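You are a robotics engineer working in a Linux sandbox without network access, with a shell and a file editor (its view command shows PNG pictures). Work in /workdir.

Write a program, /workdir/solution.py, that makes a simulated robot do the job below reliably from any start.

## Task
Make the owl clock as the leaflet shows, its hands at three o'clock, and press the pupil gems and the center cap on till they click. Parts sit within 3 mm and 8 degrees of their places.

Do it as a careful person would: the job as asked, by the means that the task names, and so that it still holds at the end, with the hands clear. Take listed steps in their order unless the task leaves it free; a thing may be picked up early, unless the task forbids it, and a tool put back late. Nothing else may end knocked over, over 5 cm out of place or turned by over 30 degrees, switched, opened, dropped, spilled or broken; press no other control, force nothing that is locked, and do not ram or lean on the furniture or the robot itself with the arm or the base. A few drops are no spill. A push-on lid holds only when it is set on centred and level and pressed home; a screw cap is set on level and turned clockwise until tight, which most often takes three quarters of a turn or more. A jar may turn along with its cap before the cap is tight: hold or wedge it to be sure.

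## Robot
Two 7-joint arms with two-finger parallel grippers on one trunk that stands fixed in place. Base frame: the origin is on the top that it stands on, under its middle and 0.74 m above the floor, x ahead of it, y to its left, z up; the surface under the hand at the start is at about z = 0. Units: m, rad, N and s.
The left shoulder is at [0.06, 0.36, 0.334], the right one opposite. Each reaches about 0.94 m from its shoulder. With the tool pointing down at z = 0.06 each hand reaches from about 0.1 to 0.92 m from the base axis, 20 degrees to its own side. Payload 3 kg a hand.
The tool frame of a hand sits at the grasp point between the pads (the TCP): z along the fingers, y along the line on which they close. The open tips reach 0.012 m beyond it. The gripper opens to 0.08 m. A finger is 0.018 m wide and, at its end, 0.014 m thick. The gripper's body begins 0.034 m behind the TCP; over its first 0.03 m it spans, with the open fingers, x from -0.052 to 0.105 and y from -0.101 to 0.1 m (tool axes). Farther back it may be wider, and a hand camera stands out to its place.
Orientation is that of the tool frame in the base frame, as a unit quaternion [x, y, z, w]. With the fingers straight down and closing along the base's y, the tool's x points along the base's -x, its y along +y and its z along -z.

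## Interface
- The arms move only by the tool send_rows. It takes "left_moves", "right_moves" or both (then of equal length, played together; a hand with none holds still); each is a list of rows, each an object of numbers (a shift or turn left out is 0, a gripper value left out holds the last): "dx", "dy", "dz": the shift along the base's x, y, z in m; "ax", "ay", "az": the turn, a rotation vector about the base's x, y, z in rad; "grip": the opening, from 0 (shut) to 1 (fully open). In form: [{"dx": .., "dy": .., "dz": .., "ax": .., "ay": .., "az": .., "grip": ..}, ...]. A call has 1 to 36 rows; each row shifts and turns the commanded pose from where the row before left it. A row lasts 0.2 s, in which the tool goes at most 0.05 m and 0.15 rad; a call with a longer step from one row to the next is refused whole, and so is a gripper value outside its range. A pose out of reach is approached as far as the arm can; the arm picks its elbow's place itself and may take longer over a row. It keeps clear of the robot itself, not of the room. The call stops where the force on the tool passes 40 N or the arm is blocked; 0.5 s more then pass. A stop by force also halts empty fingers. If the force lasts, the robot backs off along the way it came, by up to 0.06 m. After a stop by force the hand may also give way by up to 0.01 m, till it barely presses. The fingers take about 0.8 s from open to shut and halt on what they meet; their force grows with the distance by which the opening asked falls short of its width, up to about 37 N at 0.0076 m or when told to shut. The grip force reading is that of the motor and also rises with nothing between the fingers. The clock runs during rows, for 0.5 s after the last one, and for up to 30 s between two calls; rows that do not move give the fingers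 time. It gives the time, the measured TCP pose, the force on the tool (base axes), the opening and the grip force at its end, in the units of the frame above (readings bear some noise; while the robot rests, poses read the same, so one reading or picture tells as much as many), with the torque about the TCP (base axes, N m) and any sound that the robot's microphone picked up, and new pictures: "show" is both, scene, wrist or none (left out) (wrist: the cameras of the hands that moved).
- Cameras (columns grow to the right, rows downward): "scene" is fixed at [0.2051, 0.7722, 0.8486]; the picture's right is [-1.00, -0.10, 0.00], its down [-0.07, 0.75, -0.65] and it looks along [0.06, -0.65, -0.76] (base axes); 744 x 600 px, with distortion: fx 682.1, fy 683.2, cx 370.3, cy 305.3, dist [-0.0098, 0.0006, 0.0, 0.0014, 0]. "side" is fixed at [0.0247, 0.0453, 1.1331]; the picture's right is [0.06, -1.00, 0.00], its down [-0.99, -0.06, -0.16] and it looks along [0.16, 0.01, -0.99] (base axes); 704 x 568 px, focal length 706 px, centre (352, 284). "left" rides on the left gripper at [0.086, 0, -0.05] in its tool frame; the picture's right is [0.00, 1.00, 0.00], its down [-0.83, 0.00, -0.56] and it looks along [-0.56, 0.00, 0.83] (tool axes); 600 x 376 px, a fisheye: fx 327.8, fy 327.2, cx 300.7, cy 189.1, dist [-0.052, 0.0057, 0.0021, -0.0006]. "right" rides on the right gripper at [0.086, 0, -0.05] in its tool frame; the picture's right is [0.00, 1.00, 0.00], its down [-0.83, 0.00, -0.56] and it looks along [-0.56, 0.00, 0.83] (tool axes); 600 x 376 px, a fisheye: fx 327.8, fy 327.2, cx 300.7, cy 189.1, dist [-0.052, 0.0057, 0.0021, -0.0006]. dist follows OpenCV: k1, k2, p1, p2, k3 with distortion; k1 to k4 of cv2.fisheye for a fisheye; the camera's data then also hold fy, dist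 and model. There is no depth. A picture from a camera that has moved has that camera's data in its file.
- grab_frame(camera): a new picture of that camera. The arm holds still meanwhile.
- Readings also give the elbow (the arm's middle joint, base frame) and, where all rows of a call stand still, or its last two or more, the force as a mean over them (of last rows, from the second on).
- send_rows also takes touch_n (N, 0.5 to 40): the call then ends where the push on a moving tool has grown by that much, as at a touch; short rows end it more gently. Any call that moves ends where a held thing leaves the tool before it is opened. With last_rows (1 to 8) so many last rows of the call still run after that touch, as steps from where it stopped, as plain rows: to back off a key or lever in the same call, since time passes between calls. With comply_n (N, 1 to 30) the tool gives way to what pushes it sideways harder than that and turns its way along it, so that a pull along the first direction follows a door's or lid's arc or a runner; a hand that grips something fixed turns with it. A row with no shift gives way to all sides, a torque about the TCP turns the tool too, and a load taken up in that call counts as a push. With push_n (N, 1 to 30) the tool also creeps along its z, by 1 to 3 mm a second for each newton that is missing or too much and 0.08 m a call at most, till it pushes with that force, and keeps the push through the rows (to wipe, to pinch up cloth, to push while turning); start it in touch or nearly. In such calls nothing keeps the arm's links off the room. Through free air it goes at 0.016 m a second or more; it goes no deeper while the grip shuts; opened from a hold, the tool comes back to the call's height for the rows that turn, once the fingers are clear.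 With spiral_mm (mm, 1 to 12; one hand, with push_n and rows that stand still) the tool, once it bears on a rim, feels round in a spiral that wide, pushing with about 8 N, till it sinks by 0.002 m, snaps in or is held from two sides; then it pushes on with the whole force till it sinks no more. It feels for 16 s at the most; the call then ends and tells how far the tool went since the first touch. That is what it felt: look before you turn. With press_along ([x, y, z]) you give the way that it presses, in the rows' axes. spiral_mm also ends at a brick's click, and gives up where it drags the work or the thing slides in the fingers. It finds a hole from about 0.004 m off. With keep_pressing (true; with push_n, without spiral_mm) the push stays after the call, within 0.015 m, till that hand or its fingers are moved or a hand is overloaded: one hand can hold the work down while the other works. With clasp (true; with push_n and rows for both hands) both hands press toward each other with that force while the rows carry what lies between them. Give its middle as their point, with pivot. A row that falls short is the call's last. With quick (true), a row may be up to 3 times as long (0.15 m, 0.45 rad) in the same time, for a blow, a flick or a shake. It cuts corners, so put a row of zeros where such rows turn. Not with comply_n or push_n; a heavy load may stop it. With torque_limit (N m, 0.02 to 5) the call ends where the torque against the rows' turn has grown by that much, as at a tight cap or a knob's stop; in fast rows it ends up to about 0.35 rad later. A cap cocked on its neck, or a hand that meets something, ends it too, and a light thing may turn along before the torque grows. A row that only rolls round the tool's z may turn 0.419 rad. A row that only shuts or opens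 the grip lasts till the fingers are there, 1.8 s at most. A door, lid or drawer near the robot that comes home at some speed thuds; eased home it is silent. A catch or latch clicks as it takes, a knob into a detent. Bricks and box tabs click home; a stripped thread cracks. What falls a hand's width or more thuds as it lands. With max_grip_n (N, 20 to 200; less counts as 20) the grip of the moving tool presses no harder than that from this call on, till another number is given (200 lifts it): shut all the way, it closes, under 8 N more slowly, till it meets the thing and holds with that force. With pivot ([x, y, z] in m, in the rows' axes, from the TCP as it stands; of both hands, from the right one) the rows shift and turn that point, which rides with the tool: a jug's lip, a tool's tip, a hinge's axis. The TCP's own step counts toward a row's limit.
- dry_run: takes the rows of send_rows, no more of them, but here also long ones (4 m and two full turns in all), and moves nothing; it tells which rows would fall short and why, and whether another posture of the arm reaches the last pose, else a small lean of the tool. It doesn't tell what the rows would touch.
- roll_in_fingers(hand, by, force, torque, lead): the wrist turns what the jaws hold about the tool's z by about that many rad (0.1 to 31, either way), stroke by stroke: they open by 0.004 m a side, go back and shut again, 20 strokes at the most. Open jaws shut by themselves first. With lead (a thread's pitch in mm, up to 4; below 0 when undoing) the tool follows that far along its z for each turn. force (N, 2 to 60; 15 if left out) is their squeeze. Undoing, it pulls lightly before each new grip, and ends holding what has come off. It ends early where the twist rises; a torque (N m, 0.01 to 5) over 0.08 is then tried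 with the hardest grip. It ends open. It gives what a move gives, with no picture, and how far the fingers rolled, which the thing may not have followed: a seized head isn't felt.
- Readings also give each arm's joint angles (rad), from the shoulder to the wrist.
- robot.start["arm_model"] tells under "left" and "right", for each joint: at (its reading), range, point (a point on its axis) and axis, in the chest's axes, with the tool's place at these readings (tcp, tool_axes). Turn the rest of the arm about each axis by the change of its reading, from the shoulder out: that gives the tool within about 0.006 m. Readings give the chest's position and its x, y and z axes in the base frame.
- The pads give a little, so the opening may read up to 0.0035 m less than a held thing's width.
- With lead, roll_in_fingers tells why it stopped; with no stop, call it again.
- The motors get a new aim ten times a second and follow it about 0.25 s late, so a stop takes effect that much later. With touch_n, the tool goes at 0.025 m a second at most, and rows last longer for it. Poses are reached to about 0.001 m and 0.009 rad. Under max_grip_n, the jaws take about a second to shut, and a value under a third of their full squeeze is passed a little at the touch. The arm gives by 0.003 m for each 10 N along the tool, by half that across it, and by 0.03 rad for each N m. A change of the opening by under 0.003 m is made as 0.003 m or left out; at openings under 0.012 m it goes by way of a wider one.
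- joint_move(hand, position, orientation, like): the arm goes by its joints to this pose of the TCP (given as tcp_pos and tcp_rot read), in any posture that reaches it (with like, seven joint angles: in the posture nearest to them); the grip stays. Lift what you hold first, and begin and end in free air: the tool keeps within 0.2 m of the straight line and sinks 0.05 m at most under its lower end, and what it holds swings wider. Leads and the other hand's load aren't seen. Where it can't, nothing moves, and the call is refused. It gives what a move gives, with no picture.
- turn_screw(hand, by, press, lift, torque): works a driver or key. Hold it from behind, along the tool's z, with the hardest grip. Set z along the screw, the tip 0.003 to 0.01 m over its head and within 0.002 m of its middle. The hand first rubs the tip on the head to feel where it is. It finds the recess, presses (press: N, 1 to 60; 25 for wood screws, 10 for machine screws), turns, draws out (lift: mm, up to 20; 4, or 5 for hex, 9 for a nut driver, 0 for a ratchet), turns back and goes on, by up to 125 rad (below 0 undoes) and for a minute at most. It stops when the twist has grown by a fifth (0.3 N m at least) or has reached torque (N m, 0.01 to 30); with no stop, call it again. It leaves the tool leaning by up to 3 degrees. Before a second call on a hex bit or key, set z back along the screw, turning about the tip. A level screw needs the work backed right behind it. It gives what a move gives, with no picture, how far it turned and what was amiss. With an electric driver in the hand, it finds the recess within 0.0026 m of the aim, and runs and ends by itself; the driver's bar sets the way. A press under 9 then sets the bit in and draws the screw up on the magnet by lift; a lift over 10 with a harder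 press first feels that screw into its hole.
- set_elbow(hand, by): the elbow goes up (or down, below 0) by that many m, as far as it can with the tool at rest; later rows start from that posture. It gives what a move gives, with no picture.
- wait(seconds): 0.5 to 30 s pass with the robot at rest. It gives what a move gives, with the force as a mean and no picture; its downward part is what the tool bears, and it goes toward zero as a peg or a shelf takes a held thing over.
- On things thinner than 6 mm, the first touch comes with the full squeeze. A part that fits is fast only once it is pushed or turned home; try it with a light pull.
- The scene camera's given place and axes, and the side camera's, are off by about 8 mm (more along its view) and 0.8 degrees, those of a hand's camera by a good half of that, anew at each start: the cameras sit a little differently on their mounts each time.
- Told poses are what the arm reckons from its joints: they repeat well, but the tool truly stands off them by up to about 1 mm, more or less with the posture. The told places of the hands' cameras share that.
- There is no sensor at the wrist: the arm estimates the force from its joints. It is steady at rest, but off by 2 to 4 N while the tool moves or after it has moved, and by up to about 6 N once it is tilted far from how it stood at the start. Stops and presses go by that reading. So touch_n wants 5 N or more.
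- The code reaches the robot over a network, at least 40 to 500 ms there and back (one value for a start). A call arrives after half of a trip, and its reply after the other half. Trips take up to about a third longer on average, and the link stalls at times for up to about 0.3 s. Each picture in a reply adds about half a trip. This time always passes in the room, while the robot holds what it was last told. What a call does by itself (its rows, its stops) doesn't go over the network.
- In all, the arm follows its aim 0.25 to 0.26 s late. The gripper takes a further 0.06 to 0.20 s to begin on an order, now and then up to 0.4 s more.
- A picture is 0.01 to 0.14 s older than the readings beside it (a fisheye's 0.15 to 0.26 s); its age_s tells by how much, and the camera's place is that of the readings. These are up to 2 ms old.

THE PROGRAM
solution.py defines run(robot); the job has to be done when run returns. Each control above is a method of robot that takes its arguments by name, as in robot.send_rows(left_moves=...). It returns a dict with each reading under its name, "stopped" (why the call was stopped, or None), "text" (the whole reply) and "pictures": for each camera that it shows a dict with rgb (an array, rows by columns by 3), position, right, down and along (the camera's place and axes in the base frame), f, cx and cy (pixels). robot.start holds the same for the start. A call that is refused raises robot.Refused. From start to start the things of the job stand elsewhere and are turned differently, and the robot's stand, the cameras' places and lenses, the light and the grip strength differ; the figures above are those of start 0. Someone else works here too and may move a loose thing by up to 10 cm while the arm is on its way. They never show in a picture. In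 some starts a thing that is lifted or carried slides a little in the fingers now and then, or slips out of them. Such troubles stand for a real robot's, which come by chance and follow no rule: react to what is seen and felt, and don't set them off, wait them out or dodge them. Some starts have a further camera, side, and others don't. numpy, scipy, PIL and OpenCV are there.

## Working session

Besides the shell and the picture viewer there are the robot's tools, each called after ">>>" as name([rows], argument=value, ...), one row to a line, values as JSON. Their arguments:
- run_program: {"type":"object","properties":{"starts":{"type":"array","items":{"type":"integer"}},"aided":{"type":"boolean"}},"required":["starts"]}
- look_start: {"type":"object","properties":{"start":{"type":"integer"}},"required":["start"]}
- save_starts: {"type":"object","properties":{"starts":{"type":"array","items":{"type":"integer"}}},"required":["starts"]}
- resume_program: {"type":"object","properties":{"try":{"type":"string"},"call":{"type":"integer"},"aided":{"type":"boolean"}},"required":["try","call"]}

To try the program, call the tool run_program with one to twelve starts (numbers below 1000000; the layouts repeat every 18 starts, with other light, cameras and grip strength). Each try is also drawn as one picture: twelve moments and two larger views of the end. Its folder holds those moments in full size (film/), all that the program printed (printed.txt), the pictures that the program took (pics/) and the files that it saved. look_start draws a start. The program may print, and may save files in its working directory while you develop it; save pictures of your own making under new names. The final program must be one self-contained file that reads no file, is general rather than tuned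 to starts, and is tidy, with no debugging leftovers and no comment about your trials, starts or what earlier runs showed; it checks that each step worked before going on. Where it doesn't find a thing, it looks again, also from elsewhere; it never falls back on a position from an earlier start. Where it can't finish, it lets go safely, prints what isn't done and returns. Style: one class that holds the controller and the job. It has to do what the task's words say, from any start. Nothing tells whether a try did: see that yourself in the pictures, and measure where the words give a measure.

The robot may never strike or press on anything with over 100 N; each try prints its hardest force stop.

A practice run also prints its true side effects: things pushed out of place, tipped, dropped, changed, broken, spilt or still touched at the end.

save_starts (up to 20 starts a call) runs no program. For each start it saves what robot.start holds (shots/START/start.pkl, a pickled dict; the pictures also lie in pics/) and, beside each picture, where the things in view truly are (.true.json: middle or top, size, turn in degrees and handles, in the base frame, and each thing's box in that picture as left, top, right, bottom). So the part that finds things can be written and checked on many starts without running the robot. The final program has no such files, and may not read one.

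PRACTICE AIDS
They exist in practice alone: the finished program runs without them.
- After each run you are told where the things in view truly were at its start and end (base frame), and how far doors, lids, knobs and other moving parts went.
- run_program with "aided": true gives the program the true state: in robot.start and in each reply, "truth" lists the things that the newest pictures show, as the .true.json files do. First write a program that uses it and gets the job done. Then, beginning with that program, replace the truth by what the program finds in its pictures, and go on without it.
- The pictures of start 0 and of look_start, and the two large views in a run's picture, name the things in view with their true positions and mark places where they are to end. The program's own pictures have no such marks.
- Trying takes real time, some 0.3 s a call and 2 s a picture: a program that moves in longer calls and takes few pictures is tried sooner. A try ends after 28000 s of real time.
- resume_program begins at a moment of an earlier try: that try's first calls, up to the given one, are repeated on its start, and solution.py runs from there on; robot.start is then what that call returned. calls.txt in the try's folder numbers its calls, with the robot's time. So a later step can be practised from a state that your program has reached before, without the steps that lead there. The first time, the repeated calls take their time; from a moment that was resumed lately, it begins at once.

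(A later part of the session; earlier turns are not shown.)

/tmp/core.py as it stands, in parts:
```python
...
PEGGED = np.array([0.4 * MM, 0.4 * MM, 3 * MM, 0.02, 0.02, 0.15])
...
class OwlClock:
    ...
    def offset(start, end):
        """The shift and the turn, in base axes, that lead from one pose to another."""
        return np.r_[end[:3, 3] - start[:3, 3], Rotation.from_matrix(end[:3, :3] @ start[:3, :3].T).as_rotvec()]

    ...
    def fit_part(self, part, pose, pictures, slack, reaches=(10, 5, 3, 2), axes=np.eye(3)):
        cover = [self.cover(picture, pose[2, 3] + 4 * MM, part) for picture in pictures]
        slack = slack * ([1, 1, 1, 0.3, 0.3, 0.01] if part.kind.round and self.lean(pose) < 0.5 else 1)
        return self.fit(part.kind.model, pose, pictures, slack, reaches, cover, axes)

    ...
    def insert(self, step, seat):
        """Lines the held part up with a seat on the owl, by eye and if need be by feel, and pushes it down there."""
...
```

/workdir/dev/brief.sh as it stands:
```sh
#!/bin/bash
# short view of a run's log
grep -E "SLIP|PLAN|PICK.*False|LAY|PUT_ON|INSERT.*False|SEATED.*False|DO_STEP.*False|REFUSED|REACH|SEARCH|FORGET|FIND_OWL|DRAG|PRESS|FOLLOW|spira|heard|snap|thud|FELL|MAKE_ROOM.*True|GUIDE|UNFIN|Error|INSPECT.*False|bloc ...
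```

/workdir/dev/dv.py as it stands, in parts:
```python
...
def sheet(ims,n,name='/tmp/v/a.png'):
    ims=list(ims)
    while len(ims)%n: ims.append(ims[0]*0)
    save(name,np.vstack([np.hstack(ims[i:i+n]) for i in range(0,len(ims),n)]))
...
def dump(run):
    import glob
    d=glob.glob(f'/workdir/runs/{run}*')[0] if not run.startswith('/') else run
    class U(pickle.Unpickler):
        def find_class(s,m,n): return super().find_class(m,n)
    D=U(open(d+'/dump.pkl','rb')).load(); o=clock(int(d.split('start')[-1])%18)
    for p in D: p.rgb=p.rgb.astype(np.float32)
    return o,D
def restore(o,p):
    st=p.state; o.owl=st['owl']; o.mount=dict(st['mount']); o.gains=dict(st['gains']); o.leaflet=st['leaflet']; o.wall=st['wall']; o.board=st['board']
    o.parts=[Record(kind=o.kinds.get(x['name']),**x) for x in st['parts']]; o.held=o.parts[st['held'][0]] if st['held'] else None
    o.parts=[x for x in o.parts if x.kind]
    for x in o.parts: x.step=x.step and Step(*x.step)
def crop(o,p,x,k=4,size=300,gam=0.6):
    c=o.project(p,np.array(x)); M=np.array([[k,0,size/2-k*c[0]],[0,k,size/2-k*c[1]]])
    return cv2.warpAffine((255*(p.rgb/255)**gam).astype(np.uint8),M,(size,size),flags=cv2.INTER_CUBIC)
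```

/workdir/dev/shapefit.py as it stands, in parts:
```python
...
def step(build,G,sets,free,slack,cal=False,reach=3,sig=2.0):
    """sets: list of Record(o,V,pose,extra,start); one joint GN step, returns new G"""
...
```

```bash
cd /workdir && ls runs/026_start116 | head; dev/brief.sh runs/026_start116 170 | grep -v "snap\|FELL" | head -80; cat runs/026_start116/printed.txt | tail -40
```

```text
calls.txt
dump.pkl
film
film.png
log.txt
pics
printed.txt
solution.py
 9 #6 FIND_OWL .. -> pic0
 39 #23 FIND_OWL .. -> pic5
 117 #70 PLAN wing[297.5 319.4 6.9] h77 l9 TILTED -> way(right False tot3.0 g1.5 w29 at[294. 305. 24.] z[0.02, -0.01, -1.0] yaw78)
 150 #96 LAY wing -> None
 158 #103 PLAN wing[318.2 236.5 8.4] h0 l0 -> way(right True tot0.6 g0.5 w33 at[326. 237. 23.] z[0.0, 0.0, -1.0] yaw0)
 189 #133 PUT_ON wing -> True
 203 #142 PLAN wing[ 343.9 -339.9 8.6] h-146 l0 -> way(left True tot2.1 g1.9 w33 at[ 338. -344. 25.] z[-0.24, -0.17, -0.96] yaw34)
 241 #168 FOLLOW_HOLD pic40 -> True
 250 #178 PUT_ON wing -> True
 265 #188 PLAN foot[133. 107.7 -0.1] h12 l0 -> way(right True tot1.8 g0.0 w36 at[130. 107. 14.] z[0.0, 0.0, -1.0] yaw-168)
 306 #222 PUT_ON foot -> True
 321 #231 PLAN foot[205. 271.4 8.6] h155 l0 -> way(right False tot2.2 g2.0 w36 at[208. 270. 26.] z[-0.31, 0.15, -0.94] yaw155)
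 350 #251 FOLLOW_HOLD pic58 -> True
 359 #260 LAY foot -> None
 368 #267 PLAN foot[329.9 204. 8.9] h-3 l0 -> way(right True tot0.1 g0.0 w36 at[327. 204. 23.] z[0.0, 0.0, -1.0] yaw177)
 400 #297 PUT_ON foot -> True
 411 #306 PLAN beak[ 464.7 -172.4 8.9] h-142 l0 -> way(right False tot1.7 g1.5 w24 at[ 463. -176. 23.] z[0.0, 0.0, -1.0] yaw7)
 434 #325 FOLLOW_HOLD pic75 -> True
 444 #334 LAY beak -> None
 452 #341 PLAN beak[330.3 199.7 8.6] h-14 l0 -> way(right True tot0.6 g0.5 w24 at[336. 198. 23.] z[0.0, 0.0, -1.0] yaw-14)
 468 #357 REPLY send_rows stopped in row 3 (right hand): the held thing left the tool; the commanded pose is now the 
 469 #357 PICK beak[330.5 199.8 8.1] h-14 l0 -> False
 472 #360 LAY beak -> None
 479 #366 PLAN beak[327.5 200.9 8.2] h-14 l0 -> way(right True tot0.6 g0.5 w24 at[333. 200. 23.] z[0.0, 0.0, -1.0] yaw-14)
 517 #398 PUT_ON beak -> True
 526 #407 PLAN yellow eye[ 400.2 -194.9 8.8] h120 l0 -> way(right True tot0.6 g0.5 w52 at[ 400. -195. 23.] z[0.0, 0.0, -1.0] yaw30)
 560 #437 PUT_ON yellow eye -> True
 570 #446 PLAN teal eye[413.9 199.2 8.8] h156 l0 -> way(right True tot0.6 g0.5 w52 at[414. 199. 23.] z[0.0, 0.0, -1.0] yaw44)
 586 #462 REPLY send_rows stopped in row 1 (right hand): the held thing left the tool; the commanded pose is now the 
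 586 #462 PICK teal eye[414. 199.3 8.9] h156 l0 -> False
 590 #465 LAY teal eye -> None
 598 #472 PLAN teal eye[413.3 197.8 8.7] h-167 l0 -> way(right True tot0.6 g0.5 w52 at[413. 198. 23.] z[0.0, 0.0, -1.0] yaw58)
 622 #495 FOLLOW_HOLD pic114 -> True
 632 #502 PUT_ON teal eye -> True
 647 #514 PLAN gem[294.1 116.1 8.5] h15 l0 -> way(right False tot1.6 g1.5 w18 at[295. 123. 23.] z[0.0, 0.0, -1.0] yaw82)
 653 #519 PICK gem[294.1 116.1 8.5] h15 l0 -> False
 668 #529 PLAN gem[294.1 115.9 8.7] h109 l0 -> way(right False tot1.7 g1.5 w18 at[297. 122. 23.] z[0.0, 0.0, -1.0] yaw-116)
 702 #554 LAY gem -> None
 710 #561 PLAN gem[339.2 143.1 8.6] h-179 l0 -> way(right True tot0.6 g0.5 w18 at[339. 143. 23.] z[0.0, 0.0, -1.0] yaw69)
 741 #589 send r False push_=12 spira=3.5 z59.5 [0. 0. 0.] [0. 0. 0.] F[-1.1 1.5 0.5] w17.6
 743 #592 PUT_ON gem -> True
 754 #601 PLAN gem[278.1 154. 8.6] h-157 l0 -> way(right True tot0.6 g0.5 w18 at[278. 154. 23.] z[0.0, 0.0, -1.0] yaw90)
 786 #629 send r False push_=12 spira=3.5 z58.0 [0. 0. 0.] [0. 0. 0.] F[-0.8 1. 0.7] w17.6
 788 #632 PUT_ON gem -> True
 803 #644 PLAN hour hand[ 162.9 -179.9 7.5] h160 l17 TILTED -> way(left False tot0.5 g0.2 w17 at[ 160. -178. 21.] z[0.16, -0.15, -0.98] yaw-133)
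 845 #673 LAY hour hand -> None
 853 #680 PLAN hour hand[ 330.3 -124.4 9.1] h-68 l0 -> way(left True tot0.1 g0.0 w17 at[ 330. -124. 23.] z[0.0, 0.0, -1.0] yaw-46)
 883 #710 PUT_ON hour hand -> True
 900 #723 PLAN minute hand[ 161.6 -228.5 5.5] h-75 l39 TILTED -> way(left False tot4.3 g2.0 w17 at[ 161. -229. 22.] z[-0.64, 0.03, -0.76] yaw-2)
 904 #725 REFUSED joint_move it found no way there; nothing moved 
 905 #727 REFUSED joint_move it found no way there; nothing moved 
 906 #729 REFUSED joint_move it found no way there; nothing moved 
 932 #754 LAY minute hand -> None
 940 #762 PLAN minute hand[328.7 181.4 8.7] h-19 l0 -> way(right True tot0.6 g0.5 w17 at[329. 181. 23.] z[0.0, 0.0, -1.0] yaw48)
 980 #796 PUT_ON minute hand -> True
 996 #808 PLAN cap[ 320.4 -224.4 8.7] h-70 l0 -> way(left True tot0.6 g0.5 w16 at[ 320. -224. 23.] z[0.0, 0.0, -1.0] yaw-70)
1025 #832 FOLLOW_HOLD pic186 -> True
1025 #832 INSERT cap -> False
1025 #832 PUT_ON cap -> False
1036 #841 LAY cap -> None
1044 #848 PLAN cap[ 329.6 -108.7 8.7] h132 l0 -> way(left True tot0.5 g0.5 w16 at[ 330. -109. 23.] z[0.0, 0.0, -1.0] yaw-70)
1078 #879 PUT_ON cap -> True
1085 #887 SEATED teal eye[353.6 -17.1 33.9] h-2 l0 -> False
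1085 #887 SEATED gem[353.6 -17.1 42.9] h-2 l0 -> False
1085 #887 SEATED wing[262.4 95.7 33.5] h-4 l0 -> False
1085 #887 SEATED beak[318.2 18.2 33.7] h-2 l0 -> False
1091 #890 SEATED wing[262.5 96.1 33.6] h-4 l0 -> False
1104 #896 SEATED wing[261.4 96.2 33.2] h-4 l0 -> False
1109 #899 SEATED wing[261.4 96.2 33.5] h-4 l0 -> False
1109 #899 UNFINISHED -> ..
Not done: wing
```

```bash
cd /workdir && cat src/70_see.py
```

```text
    # ------------------------------------------------------------------ pictures

    def snap(self, hand):
        """A picture from a hand's camera, once the arm has settled."""
        self.note(self.robot.wait(seconds=0.5))
        return self.picture(self.robot.grab_frame(camera=hand)["pictures"][hand], hand, self.tool(hand), self.opening(hand))

    def picture(self, told, hand, tool, opening):
        axes = Rotation.from_matrix(np.array([told["right"], told["down"], told["along"]]).T).as_matrix()
        rgb = cv2.GaussianBlur(np.asarray(told["rgb"], np.float32), (0, 0), 0.6)
        rim = (rgb.max(2) < 2).astype(np.uint8)
        rim[:3] = rim[-3:] = rim[:, :3] = rim[:, -3:] = 1
        return Record(rgb=rgb, rim=rim, hand=hand, tool=tool, opening=opening, told=self.pose(told["position"], axes),
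                      focal=np.array([told["f"], told["fy"]]), middle=np.array([told["cx"], told["cy"]]),
                      bend=np.r_[told["dist"][::-1], 1.0])

    def camera(self, picture):
        """The camera's pose, put right by what is known of its mount."""
        mount = self.mount[picture.hand]
        return picture.told @ self.pose(mount[:3], self.turn(*mount[3:]))

    def project(self, picture, points):
        camera = self.camera(picture)
        local = (points - camera[:3, 3]) @ camera[:3, :3]
        radius = np.hypot(local[..., 0], local[..., 1]) + 1e-12
        angle = np.minimum(np.arctan2(radius, local[..., 2]), 1.7)
        return local[..., :2] * (angle * np.polyval(picture.bend, angle ** 2) / radius)[..., None] * picture.focal + picture.middle

    def rays(self, picture, pixels):
        """Unit directions, in base axes, in which the camera sees these pixels."""
        flat = (pixels - picture.middle) / picture.focal
        angle = bent = np.linalg.norm(flat, axis=-1, keepdims=True) + 1e-12
        for _ in range(6):
            angle = bent / np.polyval(picture.bend, angle ** 2)
        return np.concatenate([flat / bent * np.sin(angle), np.cos(angle)], -1) @ self.camera(picture)[:3, :3].T

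    @staticmethod
    def sample(image, pixels):
        return cv2.remap(image, pixels.astype(np.float32), None, cv2.INTER_LINEAR)

    def hulls(self, picture, solids, pose):
        """The outline of each convex solid: its corners in space and in the picture."""
        for solid in solids:
            corners = self.placed(pose, solid)
            pixels = self.project(picture, corners)
            order = cv2.convexHull(pixels.astype(np.float32), returnPoints=False)[:, 0]
            yield corners[order], pixels[order]

    def shadow(self, picture, solids, pose, margin=0):
        """The pixels that these solids cover, with a margin in pixels."""
        mask = np.zeros(picture.rgb.shape[:2], np.uint8)
        for _, pixels in self.hulls(picture, solids, pose):
            outline = np.round(8 * pixels).astype(np.int32)
            cv2.fillConvexPoly(mask, outline, 1, shift=3)
            if margin:
                cv2.polylines(mask, [outline], True, 1, 2 * margin, shift=3)
        return mask

    def cue(self, picture, look, rgb):
        """How much these colours have this look: dark, light, black, coloured, paler than wood, or like a kind of part."""
        rgb = rgb * self.gains[picture.hand]
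        if look in ("dark", "light"):
            return np.log(rgb + 6).mean(-1) * (1.5 if look == "light" else -1.5)
        if look == "black":
            return np.clip(1.5 - rgb.mean(-1) / 8, 0, 1)
        chroma = np.log(rgb + 6) @ CHROMA
        if look == "coloured":
            return np.linalg.norm(chroma, axis=-1)
        if look == "pale":
            return -3.5 * np.clip(chroma[..., 0], 0.1, 0.5)
        hue, spread, least, full, vivid = COLOURS[look]
        off = (np.degrees(np.arctan2(chroma[..., 1], chroma[..., 0])) - hue + 180) % 360 - 180
        strength = (np.linalg.norm(chroma, axis=-1) - least) / (full - least)
        return np.clip([strength, 2 - np.abs(off) / spread, (np.ptp(rgb, axis=-1) / vivid - 0.4) / 0.6], 0, 1).prod(0)

    def blind(self, picture):
        """The pixels that show the camera's own fingers, or nothing."""
        return self.shadow(picture, self.fingers(picture.opening), picture.tool, 4) | picture.rim

    def contour(self, picture, model, pose, blind):
        """Points on the visible outlines of a model's layers, with their outward normals; a flat layer under 0 faces down."""
        facing = self.camera(picture)[:3, 3] - pose[:3, 3]
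        facing = pose[:3, 2] @ facing / np.linalg.norm(facing)
        for look, solids in model[::-1]:
            if np.ptp(solids[0][:, 2]) == 0 and (facing < 0.3 if solids[0][0, 2] >= 0 else facing > -0.6):
                continue
            points, normals = [], []
            for corners, pixels in self.hulls(picture, solids, pose):
                sides = np.roll(pixels, -1, 0) - pixels
                length = np.linalg.norm(sides, axis=1)
                ends = np.cumsum(length)
                along = np.linspace(0, ends[-1], int(ends[-1] / max(2.0, ends[-1] / 120)) + 2)[1:-1]
                side = np.searchsorted(ends, along)
                share = ((ends[side] - along) / length[side])[:, None]
                points.append(share * corners[side] + (1 - share) * corners[(side + 1) % len(corners)])
                normals.append(sides[side, ::-1] * [1, -1] / length[side, None])
            points, normals = np.vstack(points), np.vstack(normals)
            if len(points):
                pixels, own = self.project(picture, points), self.shadow(picture, solids, pose)
                clear = self.sample(1 - blind, pixels[None])[0] > self.sample(own, (pixels + 2.5 * normals)[None])[0]
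                if clear.any():
                    yield look, points[clear], normals[clear], pixels[clear]
            blind = blind | self.shadow(picture, solids, pose, 2)

    def edges(self, picture, model, pose, reach, blind):
        """For each outline point: its place, its normal, and where along that the edge is seen (or nan)."""
        steps = np.arange(-reach - 1.5, reach + 2, 0.5)
        found = [np.zeros((0, 6))]
        for look, points, normals, pixels in self.contour(picture, model, pose, blind):
            profile = self.sample(picture.rgb, pixels[:, None] + steps[:, None] * normals[:, None])
            cue = self.cue(picture, look, profile)
            if look in COLOURS and abs(pose[2, 2]) < 0.82:
                shade = self.cue(picture, "dark", profile)
                cue = np.maximum(cue, np.clip(1.5 * (shade - shade.min(1, keepdims=True)) - 0.5, 0, 0.9))
            slope = np.linalg.norm(profile[:, 2:] - profile[:, :-2], axis=2)
            before, peak, after = slope[:, 1:-3], slope[:, 2:-2], slope[:, 3:-1]
            rise = cue[:, :-6] - cue[:, 6:]
            score = np.where((peak >= before) & (peak > after) & (rise > 0.25), rise * np.sqrt(peak), 0)
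            best = np.arange(len(score)), (score / (1 + (steps[3:-3] / reach) ** 2)).argmax(1)
            shift = steps[3:-3][best[1]] + 0.25 * (before - after)[best] / np.minimum((before + after - 2 * peak)[best], -1e-6)
            found.append(np.c_[points, normals, np.where(score[best] > 0, shift + (pixels * normals).sum(1), np.nan)])
        found = np.vstack(found)
        return found[:, :3], found[:, 3:5], found[:, 5]

    def fit(self, model, pose, pictures, slack, reaches=(10, 5, 3, 2), cover=None, axes=np.eye(3), apparent=None):
        """Moves a model till its outlines lie on the pictures' edges.

        `slack` is how far it may be off, along and about `axes`; `cover` gives for each picture the pixels that other
        things hide. With `apparent`, the place where each picture seems to show it, the camera's mount is fitted too.
        Returns the pose, the share of the outline that is borne out (in all, and in each picture), the number of points
        that are, and by how many pixels each point misses its edge.
        """
        start, count, calibrate = pose, len(pictures), apparent is not None
        frame = np.kron(np.eye(2), axes)
        stiffness = np.diag(np.r_[np.zeros(6), (MOUNT_SLACK if calibrate else np.full(6, 1e-7)) ** -2.0,
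                                  np.tile([(0.3 * MM) ** -2] * 3 + [0.2 ** -2], count)])
        stiffness[:6, :6] = frame @ np.diag(np.asarray(slack, float) ** -2) @ frame.T
        extra = np.zeros((count, 4))
        extra[:, :3] = apparent - pose[:3, 3] if calibrate else 0
        hidden = [self.blind(picture) | (cover[k] if cover else 0) for k, picture in enumerate(pictures)]
        for reach in reaches:
            seen = []
            for k, picture in enumerate(pictures):
                shifted = self.moved(pose, extra[k, :3])
                points, normals, edge = self.edges(picture, model, shifted, reach, hidden[k])
                seen.append((self.placed(np.linalg.inv(shifted), points), normals, edge))
            for _ in range(3):
                mount = self.mount[pictures[0].hand]
                curvature = stiffness.copy()
                pull = -stiffness @ np.r_[self.offset(start, pose), mount * calibrate, extra.ravel()]
                misses = []
                for k, (picture, (points, normals, edge)) in enumerate(zip(pictures, seen)):
                    points, camera = self.placed(pose, points) + extra[k, :3], self.camera(picture)
                    along = (self.project(picture, points + 1e-5 * np.eye(4, 3)[:, None]) * normals).sum(2)
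                    gradient, miss = (along[:3] - along[3]).T / 1e-5, np.nan_to_num(edge - along[3] - extra[k, 3], nan=1e3)
                    slope = np.zeros((len(points), len(pull)))
                    slope[:, :12] = np.c_[gradient, np.cross(points - pose[:3, 3], gradient), -gradient @ picture.told[:3, :3],
                                          -np.cross(points - camera[:3, 3], gradient) @ picture.told[:3, :3]]
                    slope[:, 12 + 4 * k:16 + 4 * k] = np.c_[gradient, np.ones(len(points))]
                    weight = 2 / (1 + (miss / (0.4 * reach)) ** 2) ** 2
                    curvature += slope.T * weight @ slope
                    pull += slope.T @ (weight * miss)
                    misses.append(miss)
                step = np.linalg.solve(curvature, pull)
                pose, extra = self.moved(pose, step[:3], step[3:6]), extra + step[12:].reshape(count, 4)
                self.mount[pictures[0].hand] = mount + step[6:12] * calibrate
        shares = [(np.abs(miss) < 1).sum() / max(len(miss), 1) for miss in misses]
        misses = np.abs(np.concatenate(misses))
        return Record(pose=pose, support=(misses < 1).sum() / max(len(misses), 1), shares=shares, points=(misses < 1).sum(), misses=misses)
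```

```bash
cd /workdir && cat > /tmp/t.py <<'E'
import sys; sys.path.insert(0,'/workdir/dev')
from dv import *
o,D=dump('026_start116')
ims=[]
for p in D:
    if p.n<26: continue
    restore(o,p)
    w=[x for x in o.parts if x.step and x.name=='wing' and x.step.place[1]>0]
    if not w: continue
    w=w[0]
    seat=o.owl@o.seat(w.step)
    f=o.fit_part(w,seat,[p],PEGGED*[1,1,2,5,5,1],(10,6,3,2))
    if f.points>40:
        e=o.offset(seat,f.pose)
        print(p.n,p.by,'s%.2f'%f.support,f.points,e[:3]*1e3,np.degrees(e[3:]),(o.owl[:3,3]*1e3).round())
E
python3 /tmp/t.py; grep -n "pic2[4-9]\|\[2[4-9]" runs/026_start116/log.txt | cut -c1-150 | head -30
```

```text
40 insert s0.88 130 [0.3  0.13 0.41] [-1.41  0.15 -0.08] [244.  21.  34.]
41 insert s0.83 73 [-0.07 -0.02  0.49] [-1.42 -0.39  0.01] [244.  21.  34.]
42 confirm s0.86 127 [0.01 0.02 0.57] [-1.32 -0.2  -0.41] [244.  21.  34.]
44 look s0.86 126 [-0.04 -0.07 -1.24] [-1.57 -0.07  0.05] [244.  21.  34.]
49 insert s0.98 86 [-0.22  0.05 -0.27] [-0.11 -0.63 -0.48] [244.  21.  34.]
50 insert s0.99 96 [-0.2   0.17 -0.43] [-0.55 -0.3  -0.14] [244.  21.  34.]
51 confirm s0.97 85 [-0.14  0.05 -0.64] [-0.72 -0.57 -0.27] [244.  21.  34.]
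58 lay s0.64 49 [-0.24 -0.11 -0.86] [-0.48 -0.66  0.77] [244.  21.  34.]
59 lay s0.74 61 [-0.36 -0.18 -0.85] [-0.49 -0.5   0.63] [244.  21.  34.]
60 look s0.63 87 [-0.54 -0.06 -0.46] [-2.81 -0.4   0.42] [244.  21.  34.]
61 look s0.97 62 [-0.22  0.67  1.29] [-1.12 -0.67  0.09] [244.  21.  34.]
62 pick s0.80 113 [-0.45  0.61  0.92] [-0.5  -0.04  0.04] [244.  21.  34.]
63 pick s0.82 93 [-0.28  0.42  0.68] [ 0.04 -0.64  1.1 ] [244.  21.  34.]
64 pick s0.96 51 [-0.04  0.02  0.41] [ 0.53 -0.87  3.18] [244.  21.  34.]
65 pick s1.00 55 [-0.04  0.02  0.38] [ 0.52 -1.04  3.18] [244.  21.  34.]
66 insert s0.92 83 [ 0.1 -0.   0.1] [-1.18 -0.78 -0.67] [244.  21.  34.]
68 confirm s0.90 82 [-0.26 -0.06  0.21] [-1.03 -0.74 -0.68] [244.  21.  34.]
75 lay s0.87 131 [-0.44  0.59  1.33] [-0.71 -0.36  0.11] [244.  21.  34.]
76 lay s0.85 128 [-0.46  0.6   1.14] [-0.75 -0.31  0.06] [244.  21.  34.]
77 look s0.83 126 [-0.44  0.56  1.03] [-1.15 -0.34  0.12] [244.  21.  34.]
79 pick s0.65 68 [-0.33 -0.03 -0.15] [-0.33 -0.03 -0.  ] [244.  21.  34.]
83 look s0.70 104 [-0.68  0.1  -0.86] [-0.88  0.44 -0.34] [244.  21.  34.]
85 pick s0.63 64 [-0.51 -0.1   0.2 ] [-0.22 -0.14  0.08] [244.  21.  34.]
89 insert s0.94 123 [-0.22  0.48  0.44] [-1.73  0.61  0.45] [244.  21.  34.]
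90 insert s0.89 124 [-0.06  0.25  0.26] [-1.23  0.02 -0.33] [244.  21.  34.]
91 confirm s0.90 120 [-0.19  0.16 -0.13] [-1.3   0.07 -0.1 ] [244.  22.  34.]
93 look s0.75 44 [0.   0.   0.06] [-0.98 -0.33 -2.16] [244.  22.  34.]
98 insert s0.96 129 [-0.21  0.29 -0.05] [-1.26  0.09 -0.11] [244.  22.  34.]
99 insert s0.91 127 [-0.04 -0.01  0.03] [-1.07  0.07 -0.08] [244.  22.  34.]
100 confirm s0.97 131 [-0.11  0.17 -0.17] [-0.96  0.18  0.11] [244.  22.  34.]
102 look s0.89 93 [-0.16  0.26  1.05] [-0.63 -0.23 -0.07] [244.  22.  34.]
108 look s0.88 117 [-0.09  0.14  1.14] [-0.3  -0.15 -0.04] [244.  22.  34.]
116 look s0.76 121 [-0.42 -0.49  0.06] [-1.53 -0.21  0.25] [244.  22.  34.]
117 look s0.70 115 [-0.3  -0.19 -0.64] [-1.74 -0.37 -0.1 ] [244.  22.  34.]
118 look s0.78 112 [-0.45 -0.2  -0.1 ] [-1.24  0.04  0.05] [244.  22.  34.]
119 pick s0.97 168 [-0.14  0.06 -0.38] [-0.85 -0.12 -0.23] [244.  22.  34.]
120 look s0.90 147 [-0.07 -0.08 -0.56] [-0.28 -0.2  -0.06] [244.  22.  34.]
121 look s0.64 103 [-0.04 -0.33 -0.24] [-1.63 -0.21  0.01] [244.  22.  34.]
122 look s0.81 100 [-0.06 -0.05 -0.24] [ 0.97 -0.93 -0.04] [244.  22.  34.]
123 pick s0.75 83 [-0.02  0.03 -0.21] [-0.4   0.27 -0.36] [244.  22.  34.]
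127 lay s0.70 67 [-0.06 -0.34  5.  ] [16.57 -5.22 -1.92] [244.  22.  34.]
128 look s0.64 69 [-0.16 -0.3   5.31] [15.07 -5.16 -2.23] [244.  22.  34.]
129 look s0.67 106 [-0.28 -0.92  4.81] [ 3.87 -4.58 -2.43] [244.  22.  34.]
130 pick s0.81 147 [-0.31 -0.26  5.27] [12.53 -5.4  -2.34] [244.  22.  34.]
131 pick s0.26 41 [-0.29 -0.53  2.15] [ 3.6  -3.65 -0.35] [244.  22.  34.]
134 insert s0.84 69 [ 0.05 -0.41  4.6 ] [ 7.73 -5.9  -2.76] [244.  22.  34.]
135 insert s0.83 76 [-0.21 -0.44  5.57] [ 9.67 -5.28 -2.5 ] [244.  22.  34.]
136 confirm s0.86 70 [ 0.38 -0.8   5.03] [ 7.77 -6.14 -3.37] [244.  22.  34.]
137 look s0.75 119 [-0.12 -0.73  4.88] [12.36 -5.99 -1.95] [244.  22.  34.]
138 look s0.85 142 [-0.23 -0.58  4.61] [12.15 -5.91 -2.15] [244.  22.  34.]
139 pick s0.89 169 [-0.22 -0.73  4.92] [10.54 -5.77 -2.26] [244.  22.  34.]
140 pick s0.72 161 [-0.42 -0.72  5.27] [10.75 -5.86 -2.35] [244.  22.  34.]
141 pick s0.28 63 [ 0.02 -0.27  1.34] [ 0.41 -3.6  -2.19] [244.  22.  34.]
142 pick s0.32 70 [-0.25 -0.4   2.01] [-0.71 -1.25 -1.77] [244.  22.  34.]
143 insert s0.98 85 [ 0.09 -0.1   4.61] [12.33 -5.68 -2.13] [244.  22.  34.]
144 insert s0.99 66 [-0.08 -0.08  4.96] [12.56 -5.39 -1.99] [245.  22.  34.]
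145 confirm s0.99 88 [ 0.03 -0.07  4.97] [12.24 -5.74 -2.31] [245.  22.  34.]
159 insert s0.40 57 [-0.25 -0.41  1.57] [10.14  2.75 -0.8 ] [245.  22.  34.]
160 insert s0.73 109 [-0.22 -0.33  5.54] [12.98 -5.12 -2.57] [246.  21.  34.]
161 confirm s0.78 113 [-0.08 -0.38  5.34] [12.77 -5.4  -2.48] [246.  22.  34.]
162 look s0.87 139 [-0.09 -0.59  4.51] [11.08 -6.3  -2.47] [246.  22.  34.]
169 lay s0.70 106 [ 0.04 -0.34  5.91] [12.12 -5.89 -2.18] [246.  22.  34.]
170 look s0.26 41 [-0.19  0.02  2.36] [-9.63 -2.82  0.29] [246.  22.  34.]
176 insert s0.98 56 [-0.21 -0.    4.  ] [11.65 -5.96 -2.72] [246.  22.  34.]
177 insert s1.00 61 [ 0.08 -0.02  5.18] [12.98 -5.69 -2.07] [245.  21.  34.]
178 confirm s0.93 96 [-0.02 -0.07  4.69] [13.09 -5.61 -2.05] [245.  22.  34.]
179 look s0.68 76 [ 0.15 -0.26  4.82] [11.08 -6.2  -2.5 ] [245.  21.  34.]
186 insert s0.92 145 [ 0.32 -0.37  4.97] [12.73 -6.16 -2.41] [245.  21.  34.]
187 lay s0.93 56 [ 0.08 -0.03  5.64] [12.52 -5.35 -2.11] [245.  21.  34.]
188 look s0.91 62 [ 0.15 -0.04  5.35] [12.12 -5.22 -1.51] [245.  21.  34.]
194 insert s0.94 148 [ 0.3  -0.18  5.14] [12.86 -6.01 -2.37] [245.  21.  34.]
195 insert s0.94 150 [ 0.3  -0.05  5.06] [12.94 -6.23 -2.59] [245.  22.  34.]
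196 confirm s0.95 150 [ 0.39 -0.41  4.82] [12.99 -6.3  -2.61] [245.  22.  34.]
197 look s0.70 110 [-0.05 -0.55  4.69] [11.12 -6.01 -2.35] [246.  21.  34.]
198 look s0.72 106 [-0.05 -0.6   5.44] [11.64 -5.92 -2.35] [246.  21.  34.]
199 look s0.93 134 [-0.15 -0.06  5.33] [12.62 -6.02 -2.41] [246.  21.  34.]
200 look s0.85 130 [-0.81 -0.35  4.53] [12.07 -5.74 -2.33] [246.  21.  34.]
201 look s0.69 105 [ 0.07 -0.24  6.89] [12.26 -6.34 -2.05] [245.  21.  34.]
39: 101 #62 ['foot[133.9 108.6   0.1] h12 l0', 'foot[206.6 272.2   9. ] h155 l0', 'teal eye[415.5 199.    8.9] h179 l0', 'hour hand[ 158.1 -183.     0
42: 117 #70  INSPECT wing[297.5 319.4   6.9] h77 l9 TILTED -> True
43: 117 #70  PLAN wing[297.5 319.4   6.9] h77 l9 TILTED -> way(right False tot3.0 g1.5 w29 at[294. 305.  24.] z[0.02, -0.01, -1.0] yaw78)
54: 138 #86  PICK wing[297.8 319.7   7.1] h77 l9 TILTED -> True
55: 142 #90    fit follow_hold purple [24] s0.94 n125 [-0.9  0.3  0.2] [-0.2 -0.3  0.2]
66: 165 #108   fit pick purple [27] s0.96 n157 [-0.1 -0.1  0.6] [ 0.1 -0.1  0.1]
68: 168 #111   fit pick purple [27, 28] s0.93 n313 [-0.1  0.1  0.5] [ 0.1 -0.1  0.1]
70: 171 #114   fit pick purple [27, 28, 29] s0.91 n468 [ 0.  -0.   0.3] [ 0.2 -0.1  0. ]
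71: 171 #114   fit pick purple [29] s0.88 n158 [-0.  -0.1 -0. ] [ 0.5 -0.   0. ]
89: 190 #135  SEATED wing[260.4  95.9  32.8] h-4 l0 -> True
123: 251 #180  SEATED wing[255.5 -55.1  34.2] h0 l0 -> True
384: 647 #514  INSPECT gem[294.1 116.1   8.5] h15 l0 -> True
385: 647 #514  PLAN gem[294.1 116.1   8.5] h15 l0 -> way(right False tot1.6 g1.5 w18 at[295. 123.  23.] z[0.0, 0.0, -1.0] yaw82)
388: 653 #519  PICK gem[294.1 116.1   8.5] h15 l0 -> False
392: 668 #529  INSPECT gem[294.1 115.9   8.7] h109 l0 -> True
393: 668 #529  PLAN gem[294.1 115.9   8.7] h109 l0 -> way(right False tot1.7 g1.5 w18 at[297. 122.  23.] z[0.0, 0.0, -1.0] yaw-116)
404: 686 #545  PICK gem[294.1 116.3   8.2] h109 l0 -> True
447: 754 #601  INSPECT gem[278.1 154.    8.6] h-157 l0 -> True
448: 754 #601  PLAN gem[278.1 154.    8.6] h-157 l0 -> way(right True tot0.6 g0.5 w18 at[278. 154.  23.] z[0.0, 0.0, -1.0] yaw90)
459: 770 #617  PICK gem[278.1 153.4   8.8] h-157 l0 -> True
527: 884 #712  SEATED hour hand[245.4  21.5  35. ] h-92 l0 -> True
531: 888 #716  SEATED hour hand[245.5  21.6  35.2] h-92 l0 -> True
588: 981 #798  SEATED minute hand[245.   21.7  43.1] h-2 l0 -> True
592: 985 #802  SEATED hour hand[245.   21.5  34.7] h-92 l0 -> True
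595: 985 #802  SEATED minute hand[245.   21.5  43.7] h-2 l0 -> True
656:1079 #881  SEATED cap[245.1  21.7  52.9] h-160 l0 -> True
660:1082 #884  SEATED hour hand[245.5  21.1  35. ] h-92 l0 -> True
663:1082 #884  SEATED minute hand[245.5  21.1  44. ] h-2 l0 -> True
676:1085 #887  SEATED hour hand[245.8  20.8  34.9] h-92 l0 -> True
679:1085 #887  SEATED minute hand[245.8  20.9  43.9] h-2 l0 -> True
```

```bash
cd /workdir && sed -n 386,412p runs/026_start116/log.txt | cut -c1-190; cat > /tmp/t.py <<'E'
import sys; sys.path.insert(0,'/workdir/dev')
from dv import *
o,D=dump('026_start116')
ims=[]
for n in (121,122,123,124,125,126,127,128):
    p=D[n]; restore(o,p)
    ims.append(crop(o,p,[0.285,0.107,0.025],k=2,size=380))
sheet(ims,4)
E
rm -f /tmp/v/a.png; python3 /tmp/t.py
```

```text
 651 #516   send r True grip z114.6 [ 0.3 -0.3 -0.4] [ 0.  -0.   0.2] F[-0.6  0.6 -1.1] w28.5
 653 #519   fit pick dark [119] s0.00 n0 [0. 0. 0.] [0. 0. 0.]
 653 #519  PICK gem[294.1 116.1   8.5] h15 l0 -> False
 661 #526   RECOGNISE -> fit s0.85 True
 668 #529   RECOGNISE -> fit s0.91 True
 668 #529   fit keep_track owl [122] s0.94 n338 [-0.1 -0.2  0.2] [-0.1  0.1  0. ]
 668 #529  INSPECT gem[294.1 115.9   8.7] h109 l0 -> True
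 668 #529  PLAN gem[294.1 115.9   8.7] h109 l0 -> way(right False tot1.7 g1.5 w18 at[297. 122.  23.] z[0.0, 0.0, -1.0] yaw-116)
 673 #531   send r True grip z115.2 [-0.3  0.4  0.2] [-0.  -0.2 -0.2] F[-0.1  2.   0.3] w28.5
 675 #534   fit pick dark [123] s0.83 n54 [ 0.8 -0.   0.2] [ 0.  0. -0.]
 677 #535   send r True touch=12 z48.1 [ 0.5 -0.1 -0.1] [-0.  -0.2 -0.2] F[0.1 2.  0.7] w28.5
 678 #537   fit pick dark [123, 124] s0.80 n115 [-0.  -0.1  0.1] [0. 0. 0.]
 680 #538   send r True touch=12 z22.9 [ 0.6 -0.3 -0.4] [-0.1 -0.1 -0.2] F[0.8 0.5 0.1] w28.5
 681 #540   fit pick dark [123, 124, 125] s0.76 n175 [-0.5 -0.1  0.5] [0. 0. 0.]
 681 #540   fit pick dark [125] s0.68 n60 [-0.6 -0.1 -0. ] [0. 0. 0.]
 682 #541   send r True grip z23.1 [ 0.4 -0.2 -0.2] [-0.  -0.2 -0.2] F[0.8 0.4 0.1] w17.6
 683 #543   fit pick dark [126] s0.83 n44 [-0.6  1.3  0. ] [-0. -0. -0.]
 683 #543   fit pick dark [126] s0.83 n44 [ 0.9  0.  -0.7] [-0.   0.2 -0. ]
 686 #545  PICK gem[294.1 116.3   8.2] h109 l0 -> True
 694 #548    fit follow_hold dark [127] s0.98 n53 [-0. -0. -0.] [-0.  0.  0.]
 697 #550   send r True touch=12 z34.8 [ 0.3 -0.   0.4] [ 0.  -0.1  0. ] F[ 0.3  0.  -1.5] w17.6
 697 #551   REPLY send_rows stopped in row 5 (right hand): the force on the tool changed by as much as was asked; the  
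 699 #551   send r False touch=6 z23.0 [0.3 0.1 0.6] [ 0.  -0.1  0. ] F[-1.   0.2  0.3] w17.6
 701 #553   send r True grip z22.9 [ 0.   0.  -0.1] [0. 0. 0.] F[-0.9  0.2  0. ] w28.6
 702 #554  LAY gem -> None
 706 #558   RECOGNISE -> fit s0.98 True
 710 #561   RECOGNISE -> fit s0.98 True
```

View /tmp/v/a.png

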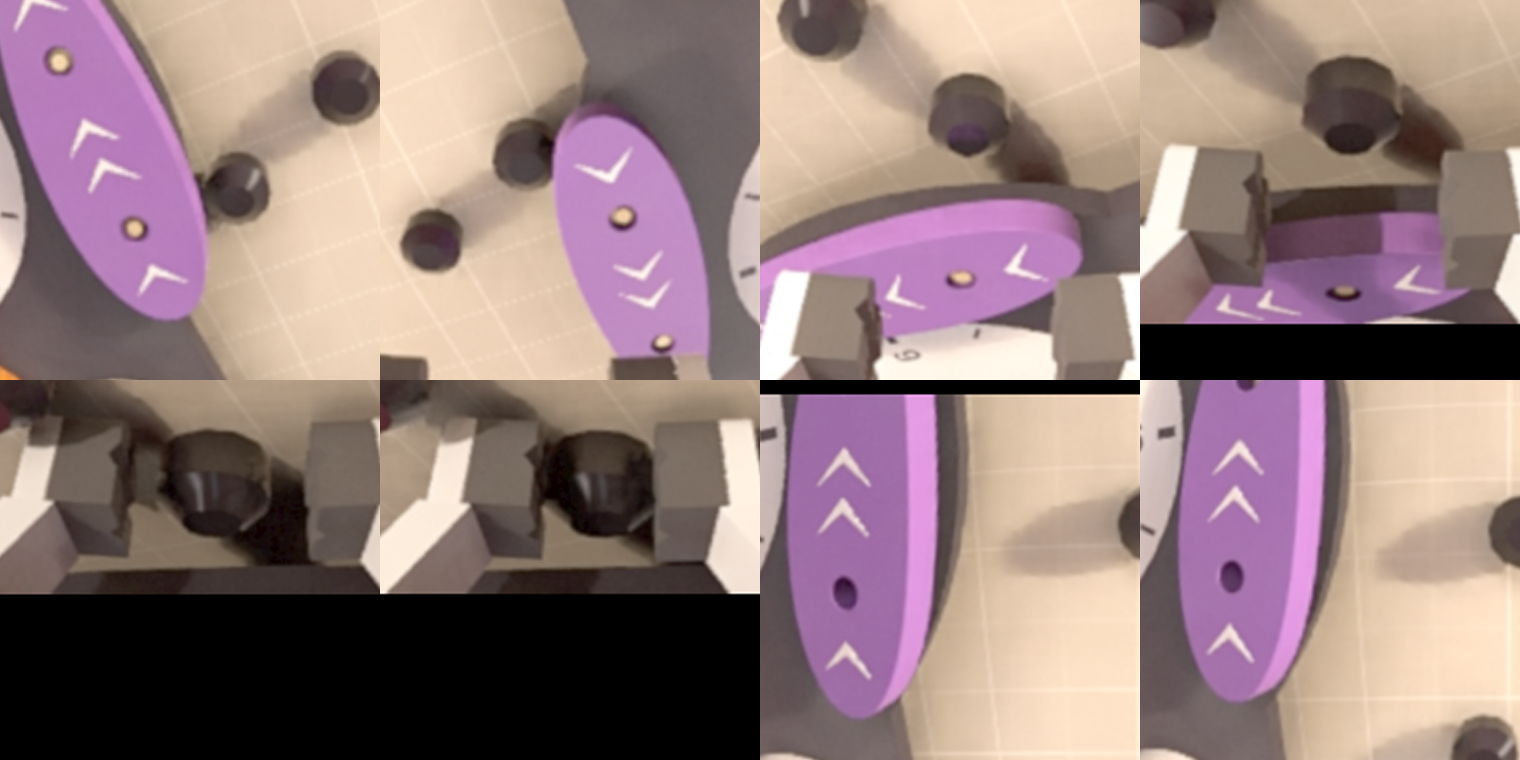

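```bash
cd /workdir; grep -l "MAKE_ROOM.*True" runs/*/log.txt; grep -n "def drag" -A24 runs/021_start100/solution.py
```

```text
runs/018_start26/log.txt
runs/026_start113/log.txt
1381:    def drag(self, part, step):
1382-        """Slides a part that no grasp fits to a better place, under the shut fingertips; false if there is no way to."""
1383-        start, terrain, ends = part.pose, self.terrain(part.pose[:3, 3], part), []
1384-        for shift in self.solid(self.circle(55, count=12), 0):
1385-            track = np.array([self.moved(start, shift * share) for share in np.linspace(0.15, 1.15, 8)])
1386-            if self.headroom(terrain, track, part.kind.skin, MM).min() > -2 * MM:
1387-                part.pose = self.moved(start, shift)
1388-                grasp = self.plan(part, step, 2)
1389-                ends.append((grasp.total if grasp else 10, shift))
1390-        part.pose = start
1391-        heading, pitch, roll = self.lattice(HEADINGS, PITCHES, [0, -0.25, 0.25]).T
1392-        poses = self.stances(heading, pitch, roll)
1393-        edge = np.c_[-PAD * np.sign(pitch), -PAD * np.sign(roll), np.full(len(poses), TIP)]
1394-        poses[:, :3, 3] = self.placed(start, UP * WALL) - np.einsum("nij,nj->ni", poses[:, :3, :3], edge)
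1395-        for _, shift in sorted(ends, key=lambda end: end[0])[:4]:
1396-            after = poses + self.pose(shift) - np.eye(4)
1397-            free = np.flatnonzero(np.minimum(*[self.gripper_room(terrain, at, -JAW_GAP) for at in (poses, after)]) > 3 * MM)
1398-            ways = [way for hand in HANDS * bool(len(free)) for way in self.ways(hand, [
1399-                Record(pose=poses[k], cost=strain + abs(pitch[k]) + 2 * abs(roll[k]))
1400-                for k, strain in zip(free, self.postures(hand, after[free])[1]) if np.isfinite(strain)])]
1401-            way = min(ways, key=lambda way: way.total, default=None)
1402-            if way and self.reach(way):
1403-                self.jaws(way.hand, 0)
1404-                self.glide(way.hand, self.moved(way.pose, UP * 0.025), 0.02)
1405-                self.approach(way.hand, self.moved(way.pose, -UP * 2 * MM), 0.004, 6)
```

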